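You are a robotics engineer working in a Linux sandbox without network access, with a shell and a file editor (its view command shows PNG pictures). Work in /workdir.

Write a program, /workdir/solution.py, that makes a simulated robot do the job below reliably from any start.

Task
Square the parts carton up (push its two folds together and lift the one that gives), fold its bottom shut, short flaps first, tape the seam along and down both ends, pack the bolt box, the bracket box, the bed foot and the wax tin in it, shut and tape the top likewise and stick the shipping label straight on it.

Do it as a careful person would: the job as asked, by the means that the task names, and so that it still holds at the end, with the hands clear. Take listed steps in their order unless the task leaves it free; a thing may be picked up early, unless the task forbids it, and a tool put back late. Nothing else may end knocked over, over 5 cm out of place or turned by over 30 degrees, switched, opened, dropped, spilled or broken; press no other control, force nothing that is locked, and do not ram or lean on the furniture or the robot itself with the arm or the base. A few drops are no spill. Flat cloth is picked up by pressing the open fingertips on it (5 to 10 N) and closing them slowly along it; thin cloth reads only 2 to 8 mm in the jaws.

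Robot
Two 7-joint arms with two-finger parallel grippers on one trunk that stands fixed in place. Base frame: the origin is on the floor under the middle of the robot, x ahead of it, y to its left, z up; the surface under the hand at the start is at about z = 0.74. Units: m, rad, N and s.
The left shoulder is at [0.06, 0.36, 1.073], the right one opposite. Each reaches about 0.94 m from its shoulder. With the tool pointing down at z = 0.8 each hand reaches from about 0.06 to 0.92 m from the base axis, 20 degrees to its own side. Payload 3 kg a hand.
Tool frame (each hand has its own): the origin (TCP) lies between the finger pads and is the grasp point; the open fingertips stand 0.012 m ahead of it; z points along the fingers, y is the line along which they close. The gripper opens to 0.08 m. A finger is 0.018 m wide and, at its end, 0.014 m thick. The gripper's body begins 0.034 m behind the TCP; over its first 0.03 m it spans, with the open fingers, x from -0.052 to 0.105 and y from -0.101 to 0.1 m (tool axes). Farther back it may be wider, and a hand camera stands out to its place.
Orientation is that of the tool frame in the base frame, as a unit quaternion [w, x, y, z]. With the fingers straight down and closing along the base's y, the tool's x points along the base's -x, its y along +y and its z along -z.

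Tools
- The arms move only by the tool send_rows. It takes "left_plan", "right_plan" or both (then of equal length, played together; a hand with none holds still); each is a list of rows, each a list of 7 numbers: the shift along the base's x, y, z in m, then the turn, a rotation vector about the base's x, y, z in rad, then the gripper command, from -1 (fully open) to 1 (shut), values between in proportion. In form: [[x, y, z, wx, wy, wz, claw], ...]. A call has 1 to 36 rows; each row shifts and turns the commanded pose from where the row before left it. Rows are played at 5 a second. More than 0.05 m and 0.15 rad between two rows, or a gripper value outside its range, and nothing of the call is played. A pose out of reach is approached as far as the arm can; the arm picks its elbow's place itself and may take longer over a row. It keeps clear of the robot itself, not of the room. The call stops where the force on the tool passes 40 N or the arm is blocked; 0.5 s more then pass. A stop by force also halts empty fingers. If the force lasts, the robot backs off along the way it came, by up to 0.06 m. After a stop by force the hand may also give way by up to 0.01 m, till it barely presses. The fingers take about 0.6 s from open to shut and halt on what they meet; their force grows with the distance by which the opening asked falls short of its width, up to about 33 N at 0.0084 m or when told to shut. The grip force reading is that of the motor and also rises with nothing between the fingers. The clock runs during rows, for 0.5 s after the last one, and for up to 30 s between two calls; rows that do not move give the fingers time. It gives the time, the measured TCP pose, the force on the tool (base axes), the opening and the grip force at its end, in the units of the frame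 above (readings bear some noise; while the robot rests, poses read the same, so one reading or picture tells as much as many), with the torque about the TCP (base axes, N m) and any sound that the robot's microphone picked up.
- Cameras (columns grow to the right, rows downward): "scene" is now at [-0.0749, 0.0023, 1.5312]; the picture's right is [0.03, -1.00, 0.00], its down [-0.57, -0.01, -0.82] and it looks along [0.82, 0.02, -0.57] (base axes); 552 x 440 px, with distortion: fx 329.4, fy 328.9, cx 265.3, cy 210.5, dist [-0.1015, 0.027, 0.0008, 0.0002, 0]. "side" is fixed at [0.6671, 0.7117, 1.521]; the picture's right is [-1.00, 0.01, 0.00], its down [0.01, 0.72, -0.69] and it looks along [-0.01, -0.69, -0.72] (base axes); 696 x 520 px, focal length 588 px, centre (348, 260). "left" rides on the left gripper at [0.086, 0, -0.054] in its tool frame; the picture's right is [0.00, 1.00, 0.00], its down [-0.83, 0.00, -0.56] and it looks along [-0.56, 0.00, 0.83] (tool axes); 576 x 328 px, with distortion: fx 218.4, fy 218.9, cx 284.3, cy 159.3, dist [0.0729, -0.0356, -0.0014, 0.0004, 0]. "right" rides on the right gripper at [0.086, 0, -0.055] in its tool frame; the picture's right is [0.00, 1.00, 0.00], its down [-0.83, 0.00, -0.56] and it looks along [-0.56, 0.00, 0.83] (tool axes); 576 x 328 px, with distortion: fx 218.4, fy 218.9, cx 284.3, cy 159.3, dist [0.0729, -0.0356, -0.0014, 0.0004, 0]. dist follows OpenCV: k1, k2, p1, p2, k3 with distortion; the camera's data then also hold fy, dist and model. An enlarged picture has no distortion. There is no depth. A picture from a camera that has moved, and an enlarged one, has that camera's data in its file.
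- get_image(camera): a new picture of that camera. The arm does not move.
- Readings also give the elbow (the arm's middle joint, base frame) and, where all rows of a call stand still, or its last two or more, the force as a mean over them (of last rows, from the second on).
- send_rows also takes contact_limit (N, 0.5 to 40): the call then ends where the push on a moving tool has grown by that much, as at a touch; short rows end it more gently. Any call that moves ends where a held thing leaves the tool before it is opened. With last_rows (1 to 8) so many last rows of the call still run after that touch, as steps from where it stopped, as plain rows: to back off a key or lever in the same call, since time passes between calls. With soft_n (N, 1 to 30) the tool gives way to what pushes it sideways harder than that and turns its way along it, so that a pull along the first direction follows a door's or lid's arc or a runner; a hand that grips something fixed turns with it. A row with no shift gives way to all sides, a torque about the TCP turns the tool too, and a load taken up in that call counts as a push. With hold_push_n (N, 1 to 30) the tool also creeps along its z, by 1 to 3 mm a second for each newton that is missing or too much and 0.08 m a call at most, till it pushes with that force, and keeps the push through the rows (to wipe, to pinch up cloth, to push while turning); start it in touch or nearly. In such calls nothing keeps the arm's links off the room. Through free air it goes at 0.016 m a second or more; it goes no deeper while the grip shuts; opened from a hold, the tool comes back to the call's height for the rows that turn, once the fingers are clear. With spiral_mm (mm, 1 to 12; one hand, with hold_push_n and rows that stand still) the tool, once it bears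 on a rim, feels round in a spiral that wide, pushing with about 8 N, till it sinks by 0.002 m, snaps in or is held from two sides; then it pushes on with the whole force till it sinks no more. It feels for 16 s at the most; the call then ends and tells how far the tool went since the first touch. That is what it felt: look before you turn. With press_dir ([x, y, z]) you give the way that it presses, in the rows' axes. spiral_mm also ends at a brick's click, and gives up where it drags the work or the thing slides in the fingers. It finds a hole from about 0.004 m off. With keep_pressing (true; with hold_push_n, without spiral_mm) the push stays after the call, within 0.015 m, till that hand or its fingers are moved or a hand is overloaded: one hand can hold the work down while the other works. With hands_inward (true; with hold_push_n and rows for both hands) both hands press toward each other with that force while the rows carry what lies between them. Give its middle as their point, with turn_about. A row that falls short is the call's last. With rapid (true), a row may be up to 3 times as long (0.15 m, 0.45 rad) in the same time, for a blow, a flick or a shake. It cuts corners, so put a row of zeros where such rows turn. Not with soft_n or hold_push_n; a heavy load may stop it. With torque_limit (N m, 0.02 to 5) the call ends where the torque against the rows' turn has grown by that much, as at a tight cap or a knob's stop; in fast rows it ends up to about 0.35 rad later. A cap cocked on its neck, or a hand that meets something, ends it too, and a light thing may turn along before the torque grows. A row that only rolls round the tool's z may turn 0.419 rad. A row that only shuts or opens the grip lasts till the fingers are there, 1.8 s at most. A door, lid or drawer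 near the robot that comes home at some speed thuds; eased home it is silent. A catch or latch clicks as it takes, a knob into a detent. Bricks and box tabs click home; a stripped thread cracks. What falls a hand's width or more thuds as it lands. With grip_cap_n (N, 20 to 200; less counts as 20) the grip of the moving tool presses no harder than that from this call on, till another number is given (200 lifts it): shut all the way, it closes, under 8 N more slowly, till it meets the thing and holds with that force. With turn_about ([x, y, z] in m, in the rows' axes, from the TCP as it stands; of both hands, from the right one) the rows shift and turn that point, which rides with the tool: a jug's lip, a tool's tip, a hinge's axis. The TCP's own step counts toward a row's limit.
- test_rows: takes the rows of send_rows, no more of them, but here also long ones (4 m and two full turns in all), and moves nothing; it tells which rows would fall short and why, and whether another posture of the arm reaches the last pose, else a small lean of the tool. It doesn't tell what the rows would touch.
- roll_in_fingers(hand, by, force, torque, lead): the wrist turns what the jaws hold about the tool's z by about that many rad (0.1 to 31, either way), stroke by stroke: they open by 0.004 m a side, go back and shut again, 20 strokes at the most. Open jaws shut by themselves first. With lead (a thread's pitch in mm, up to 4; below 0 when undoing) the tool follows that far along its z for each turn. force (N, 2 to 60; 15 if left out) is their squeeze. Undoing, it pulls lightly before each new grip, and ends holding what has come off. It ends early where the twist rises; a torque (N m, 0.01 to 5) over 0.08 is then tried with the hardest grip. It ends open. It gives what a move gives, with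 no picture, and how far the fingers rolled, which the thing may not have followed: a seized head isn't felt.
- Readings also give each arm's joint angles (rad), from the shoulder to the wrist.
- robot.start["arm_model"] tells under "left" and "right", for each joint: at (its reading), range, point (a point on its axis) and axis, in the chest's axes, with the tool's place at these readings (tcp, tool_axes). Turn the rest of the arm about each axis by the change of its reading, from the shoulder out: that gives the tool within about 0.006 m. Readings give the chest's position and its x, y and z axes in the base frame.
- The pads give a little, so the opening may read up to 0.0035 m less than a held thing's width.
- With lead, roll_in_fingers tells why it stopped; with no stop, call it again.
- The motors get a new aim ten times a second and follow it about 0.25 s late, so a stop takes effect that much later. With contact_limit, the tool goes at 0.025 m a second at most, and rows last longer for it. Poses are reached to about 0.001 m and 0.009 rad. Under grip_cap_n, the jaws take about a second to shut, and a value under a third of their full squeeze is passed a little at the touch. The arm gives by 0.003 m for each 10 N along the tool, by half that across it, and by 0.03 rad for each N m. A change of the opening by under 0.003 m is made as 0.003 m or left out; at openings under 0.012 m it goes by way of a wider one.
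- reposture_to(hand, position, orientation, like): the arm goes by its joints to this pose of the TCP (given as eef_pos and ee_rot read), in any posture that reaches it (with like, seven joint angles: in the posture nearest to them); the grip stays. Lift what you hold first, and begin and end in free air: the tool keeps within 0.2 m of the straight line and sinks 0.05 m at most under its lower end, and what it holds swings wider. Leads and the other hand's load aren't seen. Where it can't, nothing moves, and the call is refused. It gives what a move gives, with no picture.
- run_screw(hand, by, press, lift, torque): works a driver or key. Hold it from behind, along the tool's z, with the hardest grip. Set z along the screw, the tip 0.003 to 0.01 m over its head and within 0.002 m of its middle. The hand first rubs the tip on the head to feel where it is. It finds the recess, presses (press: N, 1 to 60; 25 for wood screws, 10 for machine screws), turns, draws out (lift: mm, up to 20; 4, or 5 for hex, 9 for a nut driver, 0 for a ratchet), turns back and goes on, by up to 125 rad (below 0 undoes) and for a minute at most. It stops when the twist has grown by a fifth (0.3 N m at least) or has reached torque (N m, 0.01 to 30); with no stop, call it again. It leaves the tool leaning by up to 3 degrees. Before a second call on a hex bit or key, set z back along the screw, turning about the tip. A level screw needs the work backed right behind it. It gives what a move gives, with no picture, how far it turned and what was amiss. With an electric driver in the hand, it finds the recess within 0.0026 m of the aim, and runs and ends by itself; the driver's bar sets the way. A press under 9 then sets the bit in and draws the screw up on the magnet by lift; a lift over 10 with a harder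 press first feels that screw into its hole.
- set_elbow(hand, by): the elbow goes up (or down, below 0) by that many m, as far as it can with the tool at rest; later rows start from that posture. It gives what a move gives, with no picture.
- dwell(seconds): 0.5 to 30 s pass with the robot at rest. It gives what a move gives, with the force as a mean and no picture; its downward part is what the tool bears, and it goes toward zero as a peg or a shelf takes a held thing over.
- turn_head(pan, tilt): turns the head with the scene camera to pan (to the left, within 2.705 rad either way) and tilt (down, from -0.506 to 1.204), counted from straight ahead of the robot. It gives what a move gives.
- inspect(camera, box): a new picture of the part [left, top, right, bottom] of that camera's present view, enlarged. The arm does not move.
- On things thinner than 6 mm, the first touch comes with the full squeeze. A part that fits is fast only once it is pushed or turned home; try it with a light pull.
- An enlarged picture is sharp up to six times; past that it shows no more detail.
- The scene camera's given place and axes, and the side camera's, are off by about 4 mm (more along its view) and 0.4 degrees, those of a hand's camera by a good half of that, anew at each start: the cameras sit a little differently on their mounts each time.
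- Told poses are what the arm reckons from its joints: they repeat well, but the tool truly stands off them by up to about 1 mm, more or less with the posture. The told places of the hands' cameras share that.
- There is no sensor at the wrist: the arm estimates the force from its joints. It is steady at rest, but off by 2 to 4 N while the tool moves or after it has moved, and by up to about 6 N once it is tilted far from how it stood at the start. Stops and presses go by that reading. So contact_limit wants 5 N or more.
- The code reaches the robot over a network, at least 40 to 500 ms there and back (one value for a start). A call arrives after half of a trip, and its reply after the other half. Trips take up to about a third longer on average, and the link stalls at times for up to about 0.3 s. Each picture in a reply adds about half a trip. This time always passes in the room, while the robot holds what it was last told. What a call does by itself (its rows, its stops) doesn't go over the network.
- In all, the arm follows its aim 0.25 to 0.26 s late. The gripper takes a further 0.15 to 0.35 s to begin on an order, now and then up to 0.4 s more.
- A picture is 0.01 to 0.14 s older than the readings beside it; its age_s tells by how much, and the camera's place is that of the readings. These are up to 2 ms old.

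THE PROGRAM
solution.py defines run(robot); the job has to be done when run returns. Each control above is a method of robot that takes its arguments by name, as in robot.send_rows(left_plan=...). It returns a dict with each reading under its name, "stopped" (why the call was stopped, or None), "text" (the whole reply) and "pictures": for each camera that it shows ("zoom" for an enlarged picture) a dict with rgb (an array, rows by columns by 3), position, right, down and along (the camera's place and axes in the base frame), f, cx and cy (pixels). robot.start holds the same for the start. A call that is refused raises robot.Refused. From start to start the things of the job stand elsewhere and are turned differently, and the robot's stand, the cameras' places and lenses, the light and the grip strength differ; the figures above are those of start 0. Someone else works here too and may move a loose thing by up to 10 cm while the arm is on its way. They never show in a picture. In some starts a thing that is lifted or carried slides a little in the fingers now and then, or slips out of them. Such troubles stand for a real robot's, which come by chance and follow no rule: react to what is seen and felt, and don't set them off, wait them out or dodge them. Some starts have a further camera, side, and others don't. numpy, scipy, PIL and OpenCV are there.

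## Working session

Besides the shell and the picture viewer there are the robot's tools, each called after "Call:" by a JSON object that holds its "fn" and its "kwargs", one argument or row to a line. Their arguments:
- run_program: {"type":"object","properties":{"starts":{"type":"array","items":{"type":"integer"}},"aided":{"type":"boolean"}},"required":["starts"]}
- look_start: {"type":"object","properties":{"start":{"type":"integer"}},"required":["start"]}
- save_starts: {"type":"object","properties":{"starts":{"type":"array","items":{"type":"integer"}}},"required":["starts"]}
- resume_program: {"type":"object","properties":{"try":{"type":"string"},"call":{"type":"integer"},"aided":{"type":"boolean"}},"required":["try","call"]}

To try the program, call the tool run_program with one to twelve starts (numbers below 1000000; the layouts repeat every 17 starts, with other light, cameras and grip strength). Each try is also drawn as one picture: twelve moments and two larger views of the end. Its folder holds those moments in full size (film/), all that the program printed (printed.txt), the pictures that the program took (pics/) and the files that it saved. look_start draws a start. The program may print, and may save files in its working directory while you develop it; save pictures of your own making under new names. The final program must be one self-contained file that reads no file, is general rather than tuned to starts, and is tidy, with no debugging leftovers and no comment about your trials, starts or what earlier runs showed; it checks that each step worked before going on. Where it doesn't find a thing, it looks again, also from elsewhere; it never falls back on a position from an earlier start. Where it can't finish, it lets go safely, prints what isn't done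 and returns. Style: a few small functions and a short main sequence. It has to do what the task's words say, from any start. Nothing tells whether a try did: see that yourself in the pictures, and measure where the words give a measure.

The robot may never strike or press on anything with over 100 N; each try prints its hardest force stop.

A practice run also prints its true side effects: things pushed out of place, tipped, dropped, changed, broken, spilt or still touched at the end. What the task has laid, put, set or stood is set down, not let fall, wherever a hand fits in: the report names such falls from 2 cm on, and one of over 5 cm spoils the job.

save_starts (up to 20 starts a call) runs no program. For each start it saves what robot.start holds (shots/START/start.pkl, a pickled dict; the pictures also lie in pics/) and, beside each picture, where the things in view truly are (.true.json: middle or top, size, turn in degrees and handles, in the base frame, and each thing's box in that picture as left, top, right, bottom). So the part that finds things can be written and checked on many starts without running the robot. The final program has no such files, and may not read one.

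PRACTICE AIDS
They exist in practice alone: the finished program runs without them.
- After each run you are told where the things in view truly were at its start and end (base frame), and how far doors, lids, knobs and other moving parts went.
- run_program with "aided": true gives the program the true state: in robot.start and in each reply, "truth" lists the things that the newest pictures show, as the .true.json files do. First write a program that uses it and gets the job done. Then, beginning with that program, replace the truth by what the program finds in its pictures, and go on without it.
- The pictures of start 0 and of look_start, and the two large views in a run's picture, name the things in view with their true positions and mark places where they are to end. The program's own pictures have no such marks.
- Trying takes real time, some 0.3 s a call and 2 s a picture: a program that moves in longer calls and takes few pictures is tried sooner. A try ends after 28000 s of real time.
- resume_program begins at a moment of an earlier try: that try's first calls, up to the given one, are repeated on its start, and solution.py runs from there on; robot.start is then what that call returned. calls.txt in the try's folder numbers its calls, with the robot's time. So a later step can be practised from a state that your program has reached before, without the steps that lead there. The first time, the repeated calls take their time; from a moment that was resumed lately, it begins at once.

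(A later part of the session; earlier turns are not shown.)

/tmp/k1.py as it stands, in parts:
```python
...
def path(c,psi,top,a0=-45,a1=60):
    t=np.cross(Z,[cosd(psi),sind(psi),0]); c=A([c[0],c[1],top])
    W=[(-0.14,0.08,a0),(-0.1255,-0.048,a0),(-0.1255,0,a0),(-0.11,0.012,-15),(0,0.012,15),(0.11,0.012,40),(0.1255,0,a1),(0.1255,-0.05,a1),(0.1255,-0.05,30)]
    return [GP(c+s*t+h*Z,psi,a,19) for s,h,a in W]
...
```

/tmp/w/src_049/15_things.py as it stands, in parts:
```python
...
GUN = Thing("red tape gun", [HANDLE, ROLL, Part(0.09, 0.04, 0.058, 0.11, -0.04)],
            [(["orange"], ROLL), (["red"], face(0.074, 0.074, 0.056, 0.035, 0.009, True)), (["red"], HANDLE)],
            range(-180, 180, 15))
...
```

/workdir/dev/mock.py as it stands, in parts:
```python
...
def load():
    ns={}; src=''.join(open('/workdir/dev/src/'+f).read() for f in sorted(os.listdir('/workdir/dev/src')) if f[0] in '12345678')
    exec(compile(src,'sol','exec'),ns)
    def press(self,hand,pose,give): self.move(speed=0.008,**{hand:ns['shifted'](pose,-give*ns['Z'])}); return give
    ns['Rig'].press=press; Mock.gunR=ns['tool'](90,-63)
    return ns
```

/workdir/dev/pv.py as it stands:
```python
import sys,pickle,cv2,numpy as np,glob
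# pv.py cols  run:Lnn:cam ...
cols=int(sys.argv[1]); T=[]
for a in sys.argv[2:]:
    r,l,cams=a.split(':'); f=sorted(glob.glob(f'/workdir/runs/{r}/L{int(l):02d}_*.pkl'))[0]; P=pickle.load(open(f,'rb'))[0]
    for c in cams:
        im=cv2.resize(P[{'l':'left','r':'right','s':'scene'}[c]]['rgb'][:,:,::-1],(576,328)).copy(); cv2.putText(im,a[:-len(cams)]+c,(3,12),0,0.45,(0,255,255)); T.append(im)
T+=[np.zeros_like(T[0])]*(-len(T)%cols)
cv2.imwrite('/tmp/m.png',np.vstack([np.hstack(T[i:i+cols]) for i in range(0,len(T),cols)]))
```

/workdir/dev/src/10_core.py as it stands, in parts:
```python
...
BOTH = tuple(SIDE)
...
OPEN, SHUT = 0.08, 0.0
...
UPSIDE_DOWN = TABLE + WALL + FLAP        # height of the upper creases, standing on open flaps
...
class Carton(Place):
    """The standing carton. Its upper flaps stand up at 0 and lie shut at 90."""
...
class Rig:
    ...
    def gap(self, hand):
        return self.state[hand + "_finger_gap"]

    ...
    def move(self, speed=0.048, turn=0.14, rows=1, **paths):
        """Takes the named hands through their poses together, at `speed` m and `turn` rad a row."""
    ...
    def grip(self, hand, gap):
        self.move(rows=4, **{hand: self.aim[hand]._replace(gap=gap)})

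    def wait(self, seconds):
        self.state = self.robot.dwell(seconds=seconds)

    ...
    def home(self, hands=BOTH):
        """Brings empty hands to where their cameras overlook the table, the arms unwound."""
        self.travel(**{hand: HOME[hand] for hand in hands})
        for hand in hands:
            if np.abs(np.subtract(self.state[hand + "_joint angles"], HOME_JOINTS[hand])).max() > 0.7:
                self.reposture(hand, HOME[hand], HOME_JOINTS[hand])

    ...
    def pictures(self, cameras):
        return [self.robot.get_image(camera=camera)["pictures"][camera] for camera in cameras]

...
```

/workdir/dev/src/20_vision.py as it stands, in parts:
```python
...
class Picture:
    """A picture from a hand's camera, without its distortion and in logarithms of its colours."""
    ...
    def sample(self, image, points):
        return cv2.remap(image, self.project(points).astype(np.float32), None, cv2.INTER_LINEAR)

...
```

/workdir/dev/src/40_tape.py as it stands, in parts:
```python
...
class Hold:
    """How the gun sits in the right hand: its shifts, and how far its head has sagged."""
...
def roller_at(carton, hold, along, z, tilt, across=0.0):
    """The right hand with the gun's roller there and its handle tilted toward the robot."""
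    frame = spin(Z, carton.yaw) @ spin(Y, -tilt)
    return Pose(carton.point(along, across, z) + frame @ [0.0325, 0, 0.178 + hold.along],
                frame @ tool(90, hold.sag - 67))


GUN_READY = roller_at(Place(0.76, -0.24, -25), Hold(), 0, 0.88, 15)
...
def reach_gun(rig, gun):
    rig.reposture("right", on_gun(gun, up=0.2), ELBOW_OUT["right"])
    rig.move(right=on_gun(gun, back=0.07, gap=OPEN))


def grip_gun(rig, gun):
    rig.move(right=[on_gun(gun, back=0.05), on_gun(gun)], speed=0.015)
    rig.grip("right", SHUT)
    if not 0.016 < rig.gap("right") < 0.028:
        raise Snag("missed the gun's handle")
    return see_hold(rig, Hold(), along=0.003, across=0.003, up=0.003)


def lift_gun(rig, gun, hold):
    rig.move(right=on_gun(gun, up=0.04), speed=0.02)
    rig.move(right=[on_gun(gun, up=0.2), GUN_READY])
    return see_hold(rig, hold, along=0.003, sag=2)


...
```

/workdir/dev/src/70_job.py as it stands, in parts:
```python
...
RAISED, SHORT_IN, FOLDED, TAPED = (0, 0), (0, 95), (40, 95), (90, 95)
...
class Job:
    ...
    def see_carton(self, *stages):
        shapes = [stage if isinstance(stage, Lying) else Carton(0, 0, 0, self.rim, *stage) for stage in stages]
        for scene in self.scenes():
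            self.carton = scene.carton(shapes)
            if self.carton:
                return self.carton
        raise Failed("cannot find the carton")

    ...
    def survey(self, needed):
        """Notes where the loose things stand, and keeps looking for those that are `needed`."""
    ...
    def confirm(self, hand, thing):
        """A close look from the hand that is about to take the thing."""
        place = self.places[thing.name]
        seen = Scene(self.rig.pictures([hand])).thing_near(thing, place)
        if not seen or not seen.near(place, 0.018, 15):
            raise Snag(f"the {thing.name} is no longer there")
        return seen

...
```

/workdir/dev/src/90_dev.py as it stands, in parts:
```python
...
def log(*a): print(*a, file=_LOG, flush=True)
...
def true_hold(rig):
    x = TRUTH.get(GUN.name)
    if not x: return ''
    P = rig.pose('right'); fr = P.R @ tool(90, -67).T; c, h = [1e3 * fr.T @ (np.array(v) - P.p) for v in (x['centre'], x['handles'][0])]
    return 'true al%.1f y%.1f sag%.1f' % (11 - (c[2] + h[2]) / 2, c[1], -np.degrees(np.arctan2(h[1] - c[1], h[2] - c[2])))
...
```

```bash
cd /workdir; for n in 22 30 32; do echo "== $n"; grep -B8 -A8 -m1 "STOP" runs/052_start$n/log.txt | cut -c1-170; cat runs/052_start$n/printed.txt | tail -3; done; sed -n 60,68p runs/052_start22/calls.txt | cut -c1-200; for n in 19 21 25 26 28 29 31 33; do echo "== $n"; grep -E "hold|felt|tape_down|SNAG|^!" runs/052_start$n/log.txt | cut -c1-130 | sed 's/^ *//' | tr '\n' '|'; echo; done
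```

```text
== 22
   saw DN lo90 sh95 e-2,-3,-1.2
   tape_along -6 -7 -7 -7 -34 0 -1 -3 -6 -4
   saw DN lo52 sh103 e1,-3,0.2
128.2 #58 L09 tape* x0.651 y0.058 ya-51 DN lo48 sh93 sk-3
   near red tape gun moved 2,1,-1 e2.3,0.5,-1.0
.132.3 #60 grip_gun/gr r F-2,0,1 e-0,0,0 g22.0
133.8 #62 L10 tape* x0.651 y0.058 ya-51 DN lo48 sh93 sk-3
   hold al0.4 ac2.3 up-5.7 sag0.0 true al-1.6 y0.1 sag-0.0 gap 22.0
!  STOP lift_gun 817 call 64 stopped in row 5 (right hand): the held thing left the tool; the commanded pose is now the measured one
.137.9 #65 back_off/gr l F0,-1,0 e-0,-1,-2 g80.0
!  SNAG Snag stopped in row 5 (right hand): the held thing left the tool; the commanded pose is now the measured one
.147.2 #68 back_off/gr l F-1,0,-1 e-0,-1,-3 g80.0
.150.6 #70 back_off/gr r F-1,0,0 e-1,0,-0 g20.0
160.4 #75 L11 tape x0.651 y0.058 ya-51 DN lo48 sh93 sk-3
   saw DN lo90 sh95 e-3,-1,0.0
   tape_along -9 -8 -8 -12 -25 -19 0 -5 0 -7
   saw DN lo52 sh101 e-1,-4,0.0
== 30
   saw DN lo90 sh95 e-3,3,-0.8
   tape_along -2 -2 -3 -1 -36 -25 0 -5 -2 0
   saw DN lo50 sh103 e-3,3,-0.8
184.1 #78 L13 tape* x0.660 y0.050 ya-48 DN lo49 sh94 sk-2
   near red tape gun moved -1,-2,2 e1.3,-1.8,0.5
.189.1 #80 grip_gun/gr r F-2,-1,-1 e0,0,-1 g22.1
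191.0 #82 L14 tape* x0.660 y0.050 ya-48 DN lo49 sh94 sk-2
   hold al0.1 ac-1.8 up1.9 sag0.0 true al-1.0 y-0.6 sag-0.0 gap 22.1
!  STOP lift_gun 817 call 84 stopped in row 1 (right hand): the held thing left the tool; the commanded pose is now the measured one
.195.5 #85 back_off/gr l F0,-1,-1 e0,-0,-2 g80.0
!  SNAG Snag stopped in row 1 (right hand): the held thing left the tool; the commanded pose is now the measured one
.206.3 #88 back_off/gr l F0,-1,0 e0,-0,-1 g80.0
.210.4 #90 back_off/gr r F-2,-1,-2 e1,-0,-0 g19.8
221.2 #95 L15 tape x0.660 y0.050 ya-48 DN lo49 sh94 sk-2
   saw DN lo90 sh95 e-3,3,0.0
   tape_along -4 -2 -4 -1 -32 -13 1 -1 0 -3
   saw DN lo52 sh103 e-3,3,-1.1
== 32
   saw DN lo50 sh101 e-0,1,-0.1
121.7 #57 L09 tape* x0.658 y0.042 ya-49 DN lo47 sh93 sk-2
   near red tape gun moved 1,-1,1 e2.3,-0.3,-0.2
.125.8 #59 grip_gun/gr r F-1,1,0 e0,0,0 g22.0
127.3 #61 L10 tape* x0.658 y0.042 ya-49 DN lo47 sh93 sk-2
   hold al-0.2 ac-0.1 up-2.8 sag0.0 true al-2.1 y0.0 sag0.0 gap 22.0
134.9 #65 L11 tape* x0.658 y0.042 ya-49 DN lo47 sh93 sk-2 | red tape gun 0.771,-0.242,1.033 y-11 t94
.136.4 #66 back_off/gr l F2,1,0 e0,1,-1 g80.0
!  STOP tape 1266 call 68 stopped in row 5 (right hand): the held thing left the tool; the commanded pose is now the measured one
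!  SNAG Snag stopped in row 5 (right hand): the held thing left the tool; the commanded pose is now the measured one
.140.6 #69 back_off/gr l F0,1,-2 e1,1,-2 g80.0
.143.9 #71 back_off/gr r F-1,0,1 e0,0,-0 g20.1
153.4 #76 L12 tape x0.658 y0.042 ya-49 DN lo47 sh93 sk-2
   saw DN lo90 sh95 e-2,2,-0.1
   tape_along -5 -6 -5 -7 -24 0 -1 -1 -2 -1
   saw DN lo50 sh101 e-1,1,-0.5
156.7 #79 L13 tape x0.658 y0.042 ya-49 DN lo47 sh93 sk-2 | red tape gun 0.879,-0.243,0.789 y176 t90
60 132.3 s send_rows
61 133.8 s dwell
62 133.9 s get_image
63 135.1 s send_rows
64 136.5 s send_rows
65 137.9 s send_rows
66 139.5 s send_rows
67 145.8 s send_rows
68 147.2 s send_rows
== 19
hold al-0.1 ac0.0 up-2.3 sag0.0 true al2.1 y-0.2 sag-0.2 gap 22.0|hold al-1.0 ac0.0 up-2.3 sag1.2 true al2.4 y-0.5 sag-0.4 gap 21.9|felt wall -4.8|felt wall -7.0|hold al-1.1 ac0.0 up-2.3 sag1.1 true al2.8 y-0.4 sag-0.6 gap 21.9|tape_down_ends 40 34 35 32 70 69 69 69|!  SNAG Snag missed the wax tin|hold al0.8 ac0.0 up-3.9 sag0.0 true al3.0 y1.4 sag0.0 gap 22.0|hold al-0.2 ac0.0 up-3.9 sag1.3 true al3.4 y1.0 sag-0.0 gap 21.9|felt wall -3.6|felt wall -7.0|hold al-0.9 ac0.0 up-3.9 sag2.6 true al2.9 y3.2 sag0.1 gap 21.9|tape_down_ends 33 30 30 36 68 70 65 34|
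== 21
!  SNAG Snag missed the bed foot|hold al-0.8 ac3.2 up-3.8 sag0.0 true al-2.9 y-0.2 sag-0.5 gap 21.9|hold al-2.4 ac3.2 up-3.8 sag2.4 true al-3.7 y0.8 sag-0.4 gap 21.9|felt wall -3.0|felt wall -0.8|hold al-2.4 ac3.2 up-3.8 sag2.6 true al-3.5 y0.9 sag-0.8 gap 21.9|tape_down_ends 42 41 40 41 76 81 65 74|hold al-0.1 ac2.9 up-3.8 sag0.0 true al-2.8 y-0.4 sag-0.1 gap 21.9|hold al-1.6 ac2.9 up-3.8 sag1.8 true al-2.9 y0.9 sag0.2 gap 21.9|felt wall -3.5|felt wall -1.3|hold al-1.6 ac2.9 up-3.8 sag3.2 true al-3.8 y2.0 sag0.8 gap 21.9|tape_down_ends 47 37 32 32 70 66 66 27|
== 25
hold al0.3 ac0.7 up3.0 sag0.0 true al-1.6 y1.4 sag-0.0 gap 21.8|hold al0.4 ac0.7 up3.0 sag-1.1 true al-1.2 y0.7 sag-0.2 gap 21.8|felt wall -0.0|felt wall 2.2|hold al-0.8 ac0.7 up3.0 sag-1.7 true al-2.2 y0.3 sag-1.6 gap 21.8|tape_down_ends 51 49 51 45 70 76 70 68|hold al1.3 ac0.9 up3.6 sag0.0 true al0.0 y0.2 sag0.1 gap 21.8|hold al0.9 ac0.9 up3.6 sag-0.4 true al0.6 y0.1 sag0.1 gap 21.8|felt wall 1.6|felt wall -0.2|hold al0.8 ac0.9 up3.6 sag-0.2 true al-0.8 y1.1 sag1.1 gap 21.8|tape_down_ends 49 47 45 48 11 73 64 56|
== 26
hold al0.2 ac-1.3 up-1.9 sag0.0 true al-1.1 y0.7 sag-0.1 gap 21.8|hold al0.4 ac-1.3 up-1.9 sag-0.4 true al-0.3 y0.7 sag0.3 gap 21.8|felt wall -0.5|felt wall -1.6|hold al0.2 ac-1.3 up-1.9 sag0.1 true al-0.3 y1.0 sag0.1 gap 21.8|tape_down_ends 42 40 42 40 83 79 80 79|!  SNAG Snag the bracket box is no longer there|hold al1.0 ac-1.2 up-1.2 sag0.0 true al-0.0 y-0.3 sag0.2 gap 21.8|hold al0.9 ac-1.2 up-1.2 sag0.1 true al0.4 y-0.3 sag0.2 gap 21.8|felt wall -2.1|felt wall -1.1|hold al1.0 ac-1.2 up-1.2 sag0.9 true al0.7 y0.5 sag0.7 gap 21.8|tape_down_ends 40 39 36 43 82 67 71 32|
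== 28
!  saw op88 e-6,4,1.0|!  saw op88 e-6,4,1.0|!  saw op88 e-6,4,1.0|!  saw DN lo0 sh2 e-3,6,1.5|!  saw DN lo0 sh2 e-3,6,1.5|hold al0.8 ac0.1 up0.2 sag0.0 true al0.8 y-0.1 sag0.2 gap 21.9|hold al-1.3 ac0.1 up0.2 sag1.8 true al1.4 y-0.5 sag0.4 gap 21.9|felt wall -7.0|felt wall -7.0|hold al-1.2 ac0.1 up0.2 sag1.6 true al1.2 y-0.0 sag0.4 gap 21.9|tape_down_ends 46 47 48 48 78 71 68 69|!  saw UP lo1 sh4 e-2,5,3.8|!  SNAG Snag the bracket box is no longer there|hold al0.3 ac0.3 up0.5 sag0.0 true al0.8 y-0.3 sag-0.6 gap 21.9|hold al-1.8 ac0.3 up0.5 sag1.9 true al1.2 y-0.4 sag-0.8 gap 21.9|felt wall -7.0|felt wall -6.1|hold al-1.7 ac0.3 up0.5 sag1.6 true al0.9 y-0.8 sag-0.6 gap 21.9|tape_down_ends 39 41 34 37 67 74 70 31|
== 29
hold al0.8 ac-0.1 up-5.7 sag0.0 true al1.1 y-0.2 sag-0.4 gap 22.0|hold al-0.7 ac-0.1 up-5.7 sag0.9 true al0.9 y-0.2 sag-0.2 gap 22.0|felt wall -2.5|felt wall -5.4|hold al-1.3 ac-0.1 up-5.7 sag2.2 true al1.2 y-0.1 sag-0.7 gap 22.0|tape_down_ends 47 46 43 43 81 76 77 71|hold al1.1 ac0.3 up-6.9 sag0.0 true al1.6 y0.5 sag0.2 gap 22.0|hold al-0.3 ac0.3 up-6.9 sag1.4 true al1.4 y0.6 sag0.3 gap 22.0|felt wall -2.4|felt wall -5.4|hold al-0.7 ac0.3 up-6.9 sag3.1 true al1.8 y1.9 sag1.6 gap 22.0|tape_down_ends 43 40 37 43 76 73 73 28|
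== 31
hold al-2.1 ac0.9 up-8.3 sag0.0 true al-4.9 y-0.9 sag-0.2 gap 21.9|hold al-3.3 ac0.9 up-8.3 sag1.6 true al-4.9 y-0.4 sag-0.4 gap 21.9|felt wall -1.1|felt wall 1.4|hold al-4.0 ac0.9 up-8.3 sag0.9 true al-4.9 y-1.0 sag-1.4 gap 21.9|tape_down_ends 45 43 41 38 75 75 87 83|!  STOP carry 1033 call 208 stopped in row 11 (left hand): the held thing left the tool; the commanded pose is now the measured on|!  SNAG Snag stopped in row 11 (left hand): the held thing left the tool; the commanded pose is now the measured one|!  saw UP lo-65 sh-4 e-3,4,70.0|!  saw UP lo-65 sh-4 e-3,4,70.0|!  SNAG Snag missed the flap|hold al-1.0 ac1.2 up-8.3 sag0.0 true al-3.7 y-0.7 sag-0.3 gap 21.9|hold al-2.5 ac1.2 up-8.3 sag1.5 true al-3.6 y-0.5 sag-0.4 gap 21.9|felt wall -0.6|felt wall -0.6|hold al-3.7 ac1.2 up-8.3 sag3.0 true al-5.4 y-0.6 sag0.2 gap 21.9|tape_down_ends 52 38 35 40 48 74 77 44|
== 33
hold al1.3 ac0.5 up-3.6 sag0.0 true al-1.3 y-0.9 sag-0.1 gap 22.0|hold al1.4 ac0.5 up-3.6 sag-0.5 true al-1.5 y-0.5 sag0.3 gap 22.0|felt wall -0.5|felt wall 2.4|hold al1.3 ac0.5 up-3.6 sag-1.0 true al-1.2 y-0.8 sag-1.0 gap 22.0|tape_down_ends 51 50 50 49 88 73 78 81|hold al0.3 ac0.8 up-3.5 sag0.0 true al-2.3 y-0.4 sag-0.2 gap 22.0|hold al-0.2 ac0.8 up-3.5 sag0.3 true al-2.6 y-0.3 sag0.2 gap 22.0|felt wall -1.7|felt wall 4.3|hold al-0.7 ac0.8 up-3.5 sag1.6 true al-2.8 y0.5 sag0.8 gap 22.0|tape_down_ends 53 46 45 44 75 73 65 29|
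```

```bash
cd /workdir; python3 dev/pv.py 3 052_start22:10:r 052_start22:11:r 052_start30:19:r 052_start32:10:r 052_start32:11:r 052_start32:12:r 052_start23:7:lr 052_start30:20:r
```

```text
(no output)
```

View /tmp/m.png

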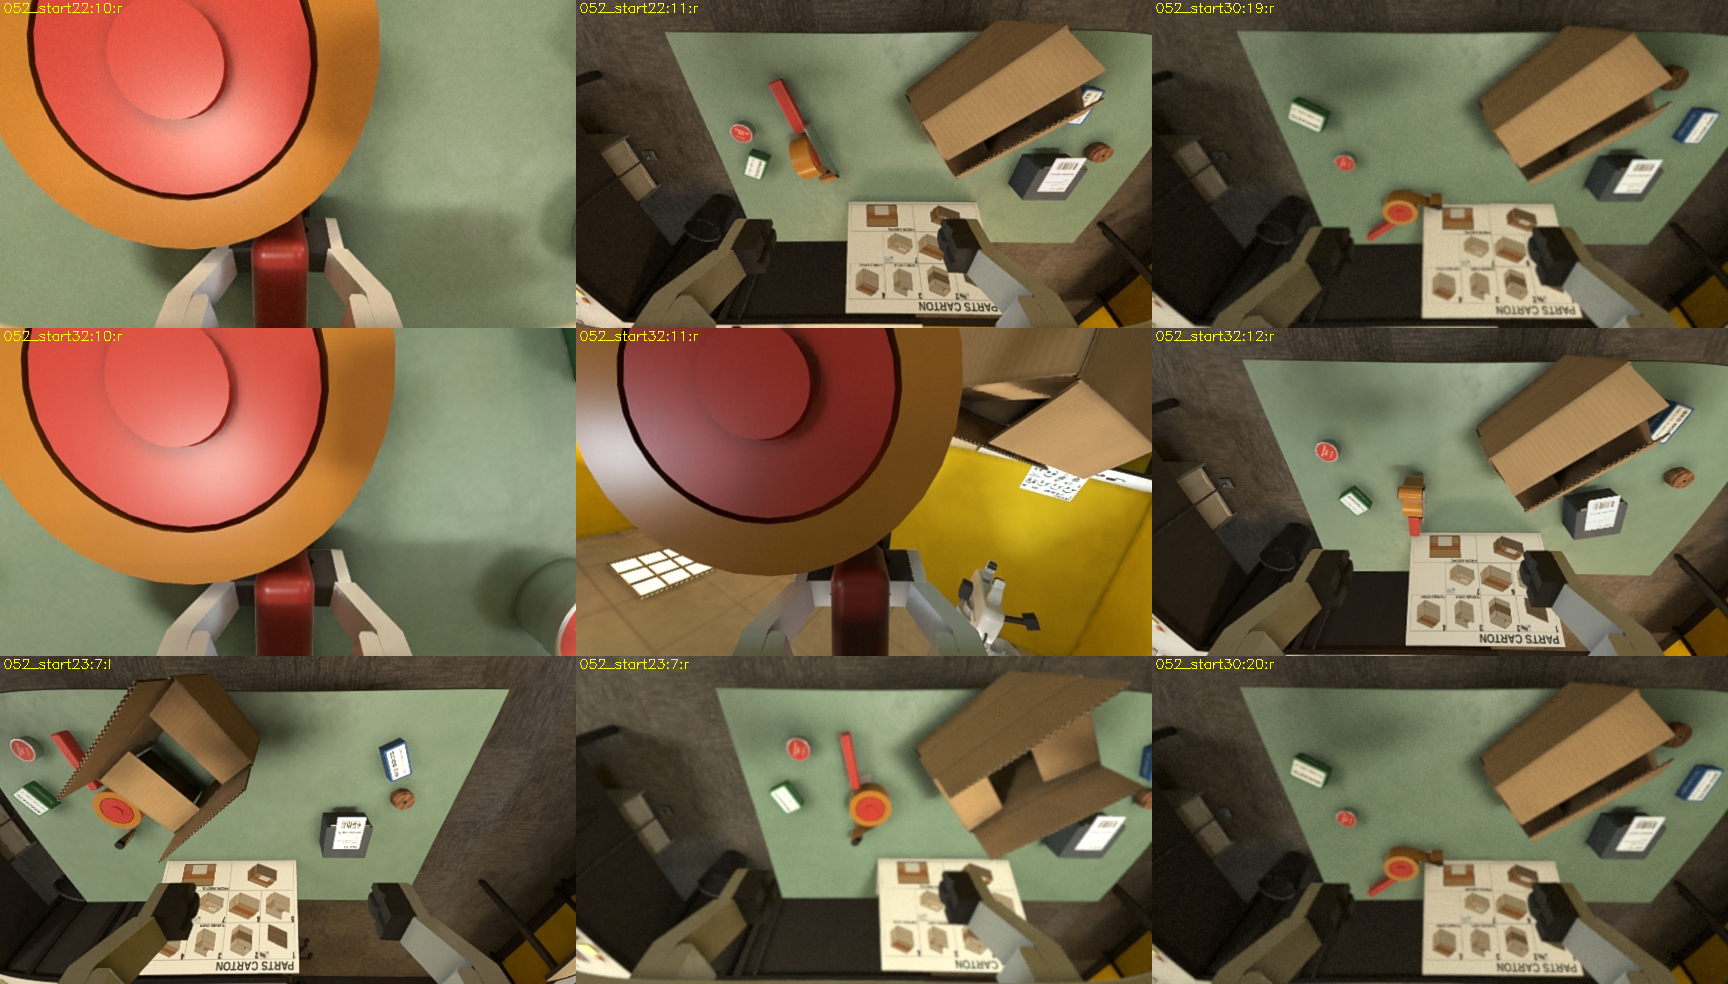

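```bash
cd /workdir/dev; cat > t8.py <<'E'
FIRST = LAST = 0
def gun_truth(rig, cams=BOTH):
    rig.pictures(cams); x = TRUTH.get(GUN.name); log('   GUN', x)
def finish(job):
    rig = job.rig; job.see_carton(FOLDED); job.survey([GUN]); reach_gun(rig, job.places[GUN.name]); gun = job.confirm('right', GUN)
    hold = lift_gun(rig, gun, grip_gun(rig, gun))
    rig.grip('right', OPEN); rig.wait(2); rig.home(); gun_truth(rig)
E
./mk t8.py
```

```text
(no output)
```

Call:
{"fn": "resume_program", "kwargs": {
  "try": "049_start17",
  "call": 78,
  "aided": true
}}

```text
start 17: the program ran to its end; ended at 200 s after 20 calls; force stops 0; side effects: none; picture: runs/053_start17/film.png
truly, at the start (base frame, m): parts carton middle [0.671, 0.064, 0.742], turned -86.0 degrees; bolt box middle [0.893, 0.164, 0.756], turned 136.0 degrees; parts carton inside top [0.627, 0.061, 0.818], turned -86.0 degrees; bracket box middle [0.895, -0.18, 0.757], turned -3.0 degrees; bed foot middle [0.67, 0.346, 0.758], turned 161.0 degrees; wax tin middle [0.79, -0.465, 0.752], turned -170.0 degrees; shipping label middle [0.8, 0.323, 0.815], turned -74.0 degrees; label feeder middle [0.83, 0.331, 0.777], turned -74.0 degrees; parts carton left bottom flap middle [0.584, 0.094, 0.748], turned to 0.0 degrees (shut 90.0, open 0.0); parts carton left wall middle [0.669, 0.1, 0.748], turned to 2.0 degrees (shut 90.0, open 0.0); parts carton right bottom flap middle [0.599, -0.126, 0.744], turned to -0.0 degrees (shut 90.0, open 0.0); parts carton back bottom flap middle [0.593, -0.091, 0.751], turned to 0.0 degrees (shut 90.0, open 0.0); parts carton left top flap middle [0.754, 0.105, 0.748], turned to 0.0 degrees (shut 90.0, open 0.0); parts carton front bottom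 flap middle [0.583, 0.059, 0.742], turned to 0.0 degrees (shut 90.0, open 0.0); parts carton front top flap middle [0.76, 0.07, 0.742], turned to 0.0 degrees (shut 90.0, open 0.0); parts carton right wall middle [0.684, -0.12, 0.744], turned to 2.0 degrees (shut 90.0, open 0.0)
truly, at the end (base frame, m): parts carton middle [0.601, -0.003, 0.866], turned -47.0 degrees; bolt box middle [0.704, 0.46, 0.756], turned 101.0 degrees; parts carton inside top [0.657, 0.049, 0.911], turned -47.0 degrees; bracket box middle [0.663, -0.497, 0.757], turned 53.0 degrees; bed foot middle [0.67, 0.346, 0.758], turned 161.0 degrees; wax tin middle [0.776, -0.48, 0.752], turned -171.0 degrees; shipping label middle [0.8, 0.323, 0.815], turned -74.0 degrees; parts carton front bottom flap middle [0.621, 0.016, 0.944], turned to 46.0 degrees (shut 90.0, open 0.0); parts carton left bottom flap middle [0.607, 0.1, 0.913], turned to 91.0 degrees (shut 90.0, open 0.0); parts carton back bottom flap middle [0.696, 0.078, 0.942], turned to 48.7 degrees (shut 90.0, open 0.0); parts carton left wall middle [0.582, 0.128, 0.866], turned to 87.4 degrees (shut 90.0, open 0.0); parts carton right bottom flap middle [0.711, -0.006, 0.909], turned to 95.8 degrees (shut 90.0, open 0.0); parts carton back wall middle [0.717, 0.097, 0.866], turned to 92.6 degrees (shut 90.0, open 0.0); parts carton right wall middle [0.736, -0.034, 0.866], turned to 87.4 degrees (shut 90.0, open 0.0); parts carton left top flap middle [0.582, 0.128, 0.782], turned to 0.0 degrees (shut 90.0, open 0.0)
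truly, parts that move: parts carton left bottom flap turns from 90 (shut) to 0 (open) degrees: 0 at the start, 0 to 91 on the way, 91 at the end; parts carton left wall turns from 90 (shut) to 0 (open) degrees: 2 at the start, 2 to 87.4 on the way, 87.4 at the end; parts carton right bottom flap turns from 90 (shut) to 0 (open) degrees: -0 at the start, -0 to 95.8 on the way, 95.8 at the end; parts carton back bottom flap turns from 90 (shut) to 0 (open) degrees: 0 at the start, 0 to 48.7 on the way, 48.7 at the end; parts carton left top flap turns from 90 (shut) to 0 (open) degrees: 0 at the start, 0 to 0 on the way, 0 at the end; parts carton front bottom flap turns from 90 (shut) to 0 (open) degrees: 0 at the start, 0 to 46 on the way, 46 at the end; parts carton front top flap turns from 90 (shut) to 0 (open) degrees: 0 at the start, 0 to 1.2 on the way, 1.2 at the end; parts carton right wall turns from 90 (shut) to 0 (open) degrees: 2 at the start, 2 to 87.4 on the way, 87.4 at the end
```

```bash
cd /workdir/dev; grep GUN ../runs/053*/log.txt; sed -n 104,114p ../runs/052_start30/calls.txt; grep -E "^\.2[3-6]" ../runs/052_start30/log.txt; cat > t9.py <<'E'
FIRST = LAST = 0
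def finish(job):
    rig = job.rig; c = Carton(0.657, 0.053, -48.5, UPSIDE_DOWN); hold = Hold()
    goal = roller_at(c, hold, 0.1136 + 0.045, c.rim + 0.03, -45)
    def show(tag):
        rig.pictures(['right']); log(tag, true_hold(rig), 'gap %.1f' % (1e3 * rig.gap('right')), 'grip', rig.state['right_grasp_force'], rig.state['right_wrist_force'], rig.state['right_wrist_torque'])
    show('start')
    for speed, turn in (0.01, 0.03), (0.025, 0.07), (0.048, 0.14), (0.048, 0.14):
        rig.move(right=goal, speed=speed, turn=turn); show('there %s' % speed)
        rig.move(right=GUN_READY, speed=speed, turn=turn); show('back')
E
./mk t9.py
```

```text
   GUN None
104 244.5 s send_rows
105 246.4 s dwell
106 246.8 s get_image
107 250.8 s reposture_to
108 252.2 s send_rows
109 254.1 s send_rows
110 255.4 s send_rows
111 256.5 s send_rows
112 258.6 s send_rows
113 260.3 s send_rows
114 262.2 s send_rows
.235.2 #100 grip_gun/gr r F0,-2,-2 e-1,0,1 g21.8
.239.2 #103 lift_gun r F1,-2,-6 e-1,1,0 g21.8
.254.1 #109 lay_tape l F1,0,10 e-0,-1,4 g79.4
.255.4 #110 lay_tape/pr l F-1,1,19 e1,-1,7 g78.4
.256.5 #111 lay_tape/pr l F-2,3,27 e1,-1,11 g78.4
.260.3 #113 back_off/gr l F0,0,9 e2,-1,15 g79.7
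.262.2 #114 back_off l F0,0,-2 e1,-1,11 g80.0
.266.8 #116 back_off/gr l F1,-1,0 e1,-1,11 g80.0
.268.7 #117 back_off l F1,-1,-2 e1,-0,11 g80.0
```

Call:
{"fn": "resume_program", "kwargs": {
  "try": "052_start30",
  "call": 111,
  "aided": true
}}

```text
start 30: the program ran to its end; ended at 260 s after 2 calls; force stops 0; side effects: pk carton back bottom is still touched; pk carton front bottom is still touched; picture: runs/054_start30/film.png
truly, at the start (base frame, m): parts carton middle [0.715, 0.095, 0.742], turned -90.0 degrees; bolt box middle [0.813, 0.473, 0.756], turned -8.0 degrees; parts carton inside top [0.67, 0.095, 0.818], turned -90.0 degrees; bracket box middle [0.711, -0.484, 0.757], turned -121.0 degrees; bed foot middle [0.626, 0.328, 0.758], turned 38.0 degrees; wax tin middle [0.847, -0.43, 0.752], turned 155.0 degrees; shipping label middle [0.856, 0.33, 0.815], turned -90.0 degrees; parts carton right bottom flap middle [0.63, -0.09, 0.744], turned to -0.0 degrees (shut 90.0, open 0.0); parts carton back bottom flap middle [0.626, -0.055, 0.751], turned to 0.0 degrees (shut 90.0, open 0.0); parts carton left bottom flap middle [0.63, 0.13, 0.748], turned to 0.0 degrees (shut 90.0, open 0.0); parts carton left wall middle [0.715, 0.13, 0.748], turned to 2.0 degrees (shut 90.0, open 0.0); parts carton front bottom flap middle [0.626, 0.095, 0.742], turned to 0.0 degrees (shut 90.0, open 0.0); parts carton right wall middle [0.715, -0.09, 0.744], turned to 2.0 degrees (shut 90.0, open 0.0); parts carton back wall middle [0.715, -0.055, 0.751], turned to 178.0 degrees (shut 90.0, open 0.0); parts carton left top flap middle [0.8, 0.13, 0.748], turned to 0.0 degrees (shut 90.0, open 0.0); label feeder middle [0.886, 0.33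, 0.777], turned -90.0 degrees
truly, at the end (base frame, m): parts carton middle [0.601, 0.0, 0.866], turned -48.0 degrees; bolt box middle [0.741, 0.462, 0.756], turned -2.0 degrees; parts carton inside top [0.658, 0.051, 0.911], turned -48.0 degrees; bracket box middle [0.711, -0.484, 0.757], turned -121.0 degrees; bed foot middle [0.626, 0.328, 0.758], turned 38.0 degrees; wax tin middle [0.847, -0.43, 0.752], turned 155.0 degrees; shipping label middle [0.856, 0.33, 0.815], turned -90.0 degrees; parts carton left bottom flap middle [0.61, 0.103, 0.913], turned to 89.6 degrees (shut 90.0, open 0.0); parts carton left wall middle [0.586, 0.133, 0.866], turned to 87.4 degrees (shut 90.0, open 0.0); parts carton front bottom flap middle [0.629, 0.025, 0.92], turned to 84.9 degrees (shut 90.0, open 0.0); parts carton back bottom flap middle [0.691, 0.072, 0.921], turned to 83.9 degrees (shut 90.0, open 0.0); parts carton back wall middle [0.72, 0.097, 0.866], turned to 92.6 degrees (shut 90.0, open 0.0); parts carton left top flap middle [0.586, 0.133, 0.781], turned to 0.0 degrees (shut 90.0, open 0.0); parts carton right bottom flap middle [0.71, -0.006, 0.907], turned to 99.3 degrees (shut 90.0, open 0.0); parts carton front top flap middle [0.601, 0.001, 0.778], turned to 1.6 degrees (shut 90.0, open 0.0); parts carton back top flap middle [0.719, 0.097, 0.778], turned to 0.4 degrees (shut 90.0, open 0.0)
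truly, parts that move: parts carton right bottom flap turns from 90 (shut) to 0 (open) degrees: -0 at the start, -0 to 172 on the way, 99.3 at the end; parts carton back bottom flap turns from 90 (shut) to 0 (open) degrees: 0 at the start, -2.4 to 90.3 on the way, 83.9 at the end; parts carton left bottom flap turns from 90 (shut) to 0 (open) degrees: 0 at the start, 0 to 151.6 on the way, 89.6 at the end; parts carton left wall turns from 90 (shut) to 0 (open) degrees: 2 at the start, 2 to 135.1 on the way, 87.4 at the end; parts carton front bottom flap turns from 90 (shut) to 0 (open) degrees: 0 at the start, -1.4 to 90.3 on the way, 84.9 at the end; parts carton right wall turns from 90 (shut) to 0 (open) degrees: 2 at the start, 2 to 135.1 on the way, 87.5 at the end; parts carton back wall turns from 90 (shut) to 0 (open) degrees: 178 at the start, 45 to 178 on the way, 92.6 at the end; parts carton left top flap turns from 90 (shut) to 0 (open) degrees: 0 at the start, 0 to 0 on the way, 0 at the end
```

```bash
cd /workdir; dev/lg 1 zzz; python3 dev/pv.py 2 053_start17:5:lr; python3 - <<'E'
import cv2,glob,numpy as np
a=cv2.imread('/tmp/m.png'); f=sorted(glob.glob('/workdir/runs/053_start17/film/*')); print([x[-20:] for x in f])
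b=np.hstack([cv2.resize(cv2.imread(x),(576,430)) for x in f[-2:]]); cv2.imwrite('/tmp/m.png',np.vstack([a,b]))
E
```

```text
11:51:46
== 054_start30
256.5 #1 L01 * x0.660 y0.049 ya-48 DN lo90 sh95 sk-3
start true al0.1 y0.7 sag-0.1 gap 21.8 grip 28.2 [-3.7, -1.3, -5.2] [-0.15, -0.02, 0.09]
! STOP finish 1526 call 2 stopped in row 6 (right hand): the held thing left the tool; the commanded pose is now the measured one
! EXC Snag('stopped in row 6 (right hand): the held thing left the tool; the commanded pose is now the measured one') [('finish', 1526), ('_logged', 1367), ('move', 194)]
['t17/film/00_159s.png', 't17/film/01_159s.png', 't17/film/02_172s.png', 't17/film/03_172s.png', 't17/film/04_172s.png', 't17/film/05_185s.png', 't17/film/06_185s.png', 't17/film/07_195s.png', 't17/film/08_195s.png', 't17/film/09_195s.png', 't17/film/10_200s.png', 't17/film/11_200s.png']
```

View /tmp/m.png

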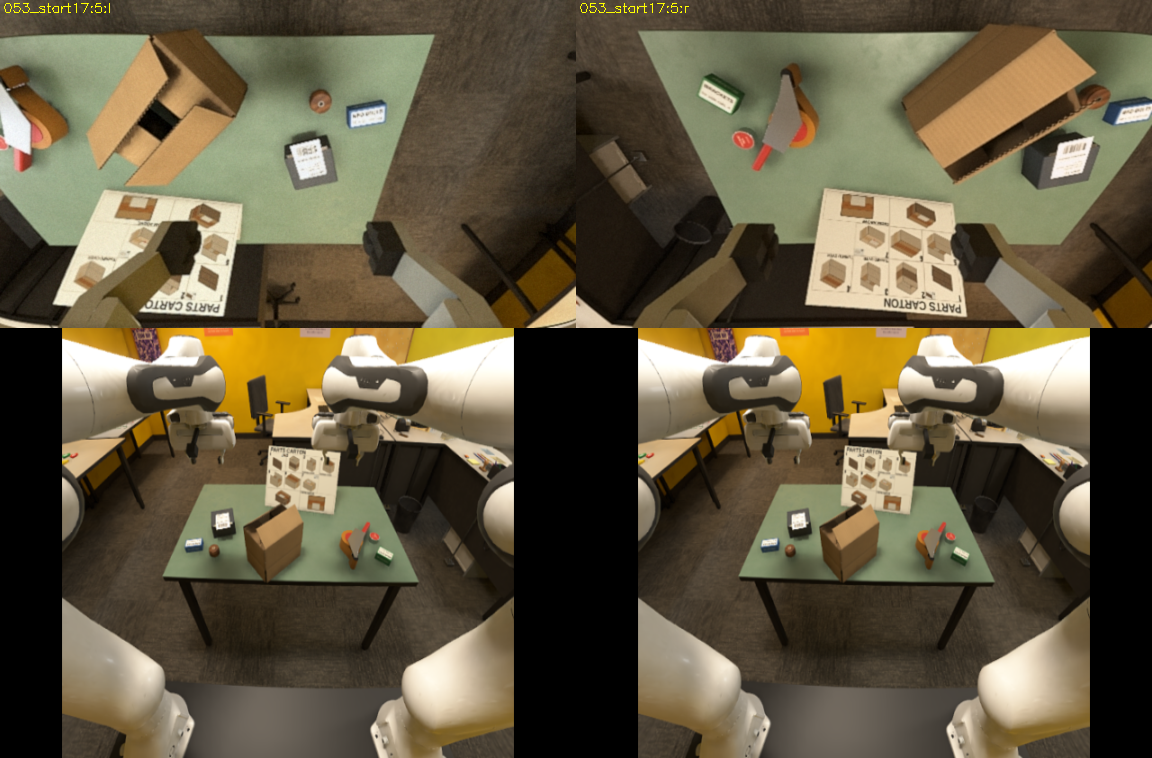

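```bash
cd /workdir; grep -v '^\.' runs/052_start31/log.txt | grep -B3 -A22 STOP | cut -c1-150; grep -h -A2 "left the tool" runs/04[5-7]*/log.txt | cut -c1-200 | head; grep -l "left the tool" runs/*/log.txt; grep -B6 -A3 "missed" runs/052_start19/log.txt runs/052_start21/log.txt -h | cut -c1-150
```

```text
   grasp bed foot l y90>44 d25>25 roll0 r37 to [0.621 0.007 0.789]
440.5 #204 L28 packbed* x0.657 y0.039 ya-46 UP lo-64 sh-41 sk-2
   near bed foot moved 3,-1,0 e2.5,-2.0,-0.0
!  STOP carry 1033 call 208 stopped in row 11 (left hand): the held thing left the tool; the commanded pose is now the measured one
!  SNAG Snag stopped in row 11 (left hand): the held thing left the tool; the commanded pose is now the measured one
462.1 #216 L29 packbed x0.657 y0.039 ya-46 UP lo-64 sh-41 sk-2 | bed foot 0.739,0.285,0.758 y22 t0
   changed [0.04 0.07]
   saw UP lo-61 sh-40 e-5,-1,0.6
   grasp bed foot l y15>44 d15>25 roll0 r2 to [0.62  0.006 0.792]
466.8 #218 L30 packbed* x0.657 y0.039 ya-46 UP lo-64 sh-41 sk-2
   near bed foot moved 1,-1,0 e-1.0,-3.0,-0.0
485.2 #228 L31 packbed x0.655 y0.038 ya-46 UP lo-64 sh-41 sk-2 | bed foot 0.618,0.005,0.762 y52 t0
   changed [0.32 0.17]
   saw UP lo-61 sh-40 e-3,0,0.2
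   saw UP lo-61 sh-40 e-3,0,0.2
   grasp wax tin r y75>44 d15>15 roll0 r38 to [0.62  0.007 0.806]
491.3 #230 L32 packwax* x0.655 y0.038 ya-46 UP lo-64 sh-41 sk-2
   near wax tin moved 1,-5,0 e0.5,-2.0,-0.0
510.2 #240 L33 packwax x0.655 y0.038 ya-46 UP lo-64 sh-41 sk-2 | wax tin 0.622,0.008,0.792 y0 t0
   changed [0.93 0.82]
!  saw UP lo-65 sh-4 e-3,4,70.0
!  saw UP lo-65 sh-4 e-3,4,70.0
!  SNAG Snag missed the flap
528.9 #251 L34 shut x0.655 y0.028 ya-48 UP lo-64 sh-37 sk-2 | bolt box 0.675,0.053,0.760 y43 t0 | bracket box 0.675,0.050,0.793 y42 t0 | bed foot 0.61
   saw UP lo-65 sh-40 e0,2,0.0
545.9 #258 L35 shut x0.656 y0.029 ya-47 UP lo-64 sh94 sk-2
!  STOP carry 701 call 241 stopped in row 7 (right hand): the held thing left the tool; the commanded pose is now the measured one
!  SNAG Snag stopped in row 7 (right hand): the held thing left the tool; the commanded pose is now the measured one
.434.1 #242 back_off/gr l F-2,0,0 e-0,-0,-1 g79.8
.437.6 #244 back_off/gr r F1,0,-1 e0,0,0 g20.0
runs/047_start10/log.txt
runs/052_start22/log.txt
runs/052_start30/log.txt
runs/052_start31/log.txt
runs/052_start32/log.txt
runs/054_start30/log.txt
   saw UP lo-61 sh-40 e-1,-0,-0.4
   saw UP lo-61 sh-40 e-1,-0,-0.4
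   grasp wax tin r y60>44 d15>15 roll0 r47 to [0.625 0.01  0.806]
473.0 #200 L28 packwax* x0.658 y0.041 ya-45 UP lo-64 sh-42 sk-3
   near wax tin moved 1,2,0 e2.3,3.3,0.0
.478.0 #202 carry/gr r F0,0,-1 e-1,-0,-0 g0.0
!  SNAG Snag missed the wax tin
.479.6 #203 back_off/gr l F-2,1,-2 e2,-3,-1 g80.0
.483.6 #205 back_off/gr r F0,0,0 e-1,-0,-0 g20.0
.488.7 #207 home/tr l F2,1,0 e2,-3,-1 g80.0
--
   saw op0 e-5,-0,0.0
   saw op0 e-5,-0,0.0
   grasp bed foot l y-200>70 d40>40 roll0 r22 to [0.702 0.427 0.776]
 30.7 #14 L04 gather* x0.618 y0.010 ya90 op2
   near bed foot moved 5,4,0 e-1.7,-1.7,-0.0
. 34.9 #16 carry/gr l F-1,-3,0 e-0,1,0 g46.9
!  SNAG Snag missed the bed foot
. 38.3 #18 back_off/gr l F0,-2,0 e-1,0,0 g66.9
. 42.4 #20 back_off/gr r F0,0,0 e-0,0,0 g80.0
 51.2 #24 L05 gather x0.618 y0.010 ya90 op0
```

```bash
cd /workdir; cat > /tmp/w/z2.py <<'E'
import sys; sys.path.insert(0,'/workdir/dev'); import vd,glob; globals().update(vd.load())
def getPT(a):
    r,l=a.split(':')[:2]; return pickle.load(open(sorted(glob.glob(f'/workdir/runs/{r}/L{int(l):02d}_*.pkl'))[0],'rb'))[:2]
if __name__=='__main__':
    tiles=[]; cols=int(sys.argv[1])
    for a in sys.argv[2:]:
        r,l,c,xy=a.split(':'); P,T=getPT(a); p=Picture(P[{'l':'left','r':'right'}[c]]); x,y,z=map(float,xy.split(','))
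        g=np.linspace(0.2,-0.2,400); pts=np.stack(np.broadcast_arrays(x+g[:,None],y+g[None],z),-1)
        im=np.uint8(np.clip(np.exp(p.sample(np.dstack(p.channels[::-1]),pts))-8,0,255)).copy()
        for k in range(0,400,50): cv2.line(im,(k,0),(k,6),(255,255,0)); cv2.line(im,(0,k),(6,k),(255,255,0))
        cv2.putText(im,a[4:22],(3,20),0,0.45,(0,255,255)); tiles.append(im)
    tiles+=[np.zeros_like(tiles[0])]*(-len(tiles)%cols)
    cv2.imwrite('/tmp/m.png',np.vstack([np.hstack(tiles[i:i+cols]) for i in range(0,len(tiles),cols)]))
E
python3 /tmp/w/z2.py 4 053_start17:5:r:0.72,-0.38,0.798 052_start22:12:r:0.77,-0.32,0.786 052_start22:14:r:0.77,-0.32,0.786 052_start22:15:r:0.77,-0.32,0.786  052_start32:13:r:0.88,-0.24,0.789 052_start32:14:r:0.88,-0.24,0.789 052_start32:15:r:0.88,-0.24,0.789 052_start30:19:r:0.95,-0.35,0.77
```

```text
(no output)
```

View /tmp/m.png

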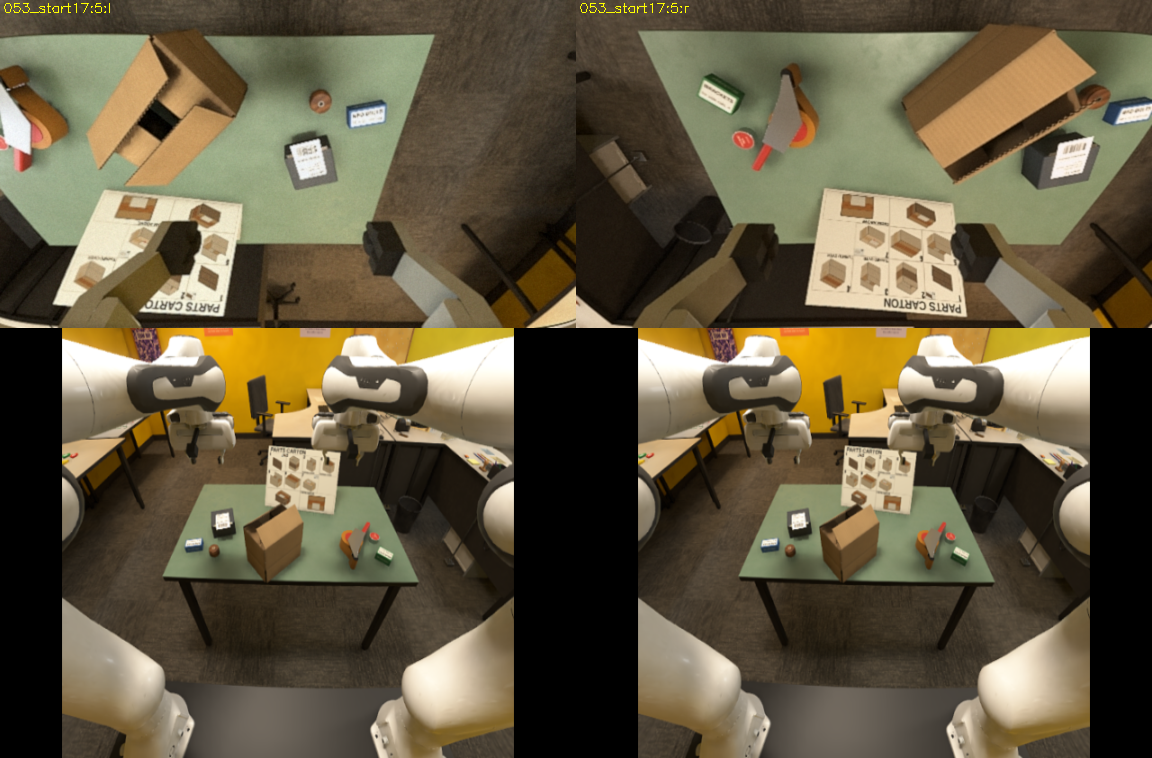

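```bash
cd /workdir; sed -i "s/if __name__=='__main__':/if sys.argv[0].endswith('z2.py'):/" /tmp/w/z2.py; python3 /tmp/w/z2.py 4 053_start17:5:r:0.72,-0.38,0.798 052_start22:12:r:0.77,-0.32,0.786 052_start22:14:r:0.77,-0.32,0.786 052_start22:15:r:0.77,-0.32,0.786  052_start32:13:r:0.88,-0.24,0.789 052_start32:14:r:0.88,-0.24,0.789 052_start32:15:r:0.88,-0.24,0.789 052_start30:19:r:0.95,-0.35,0.77
```

```text
(no output)
```

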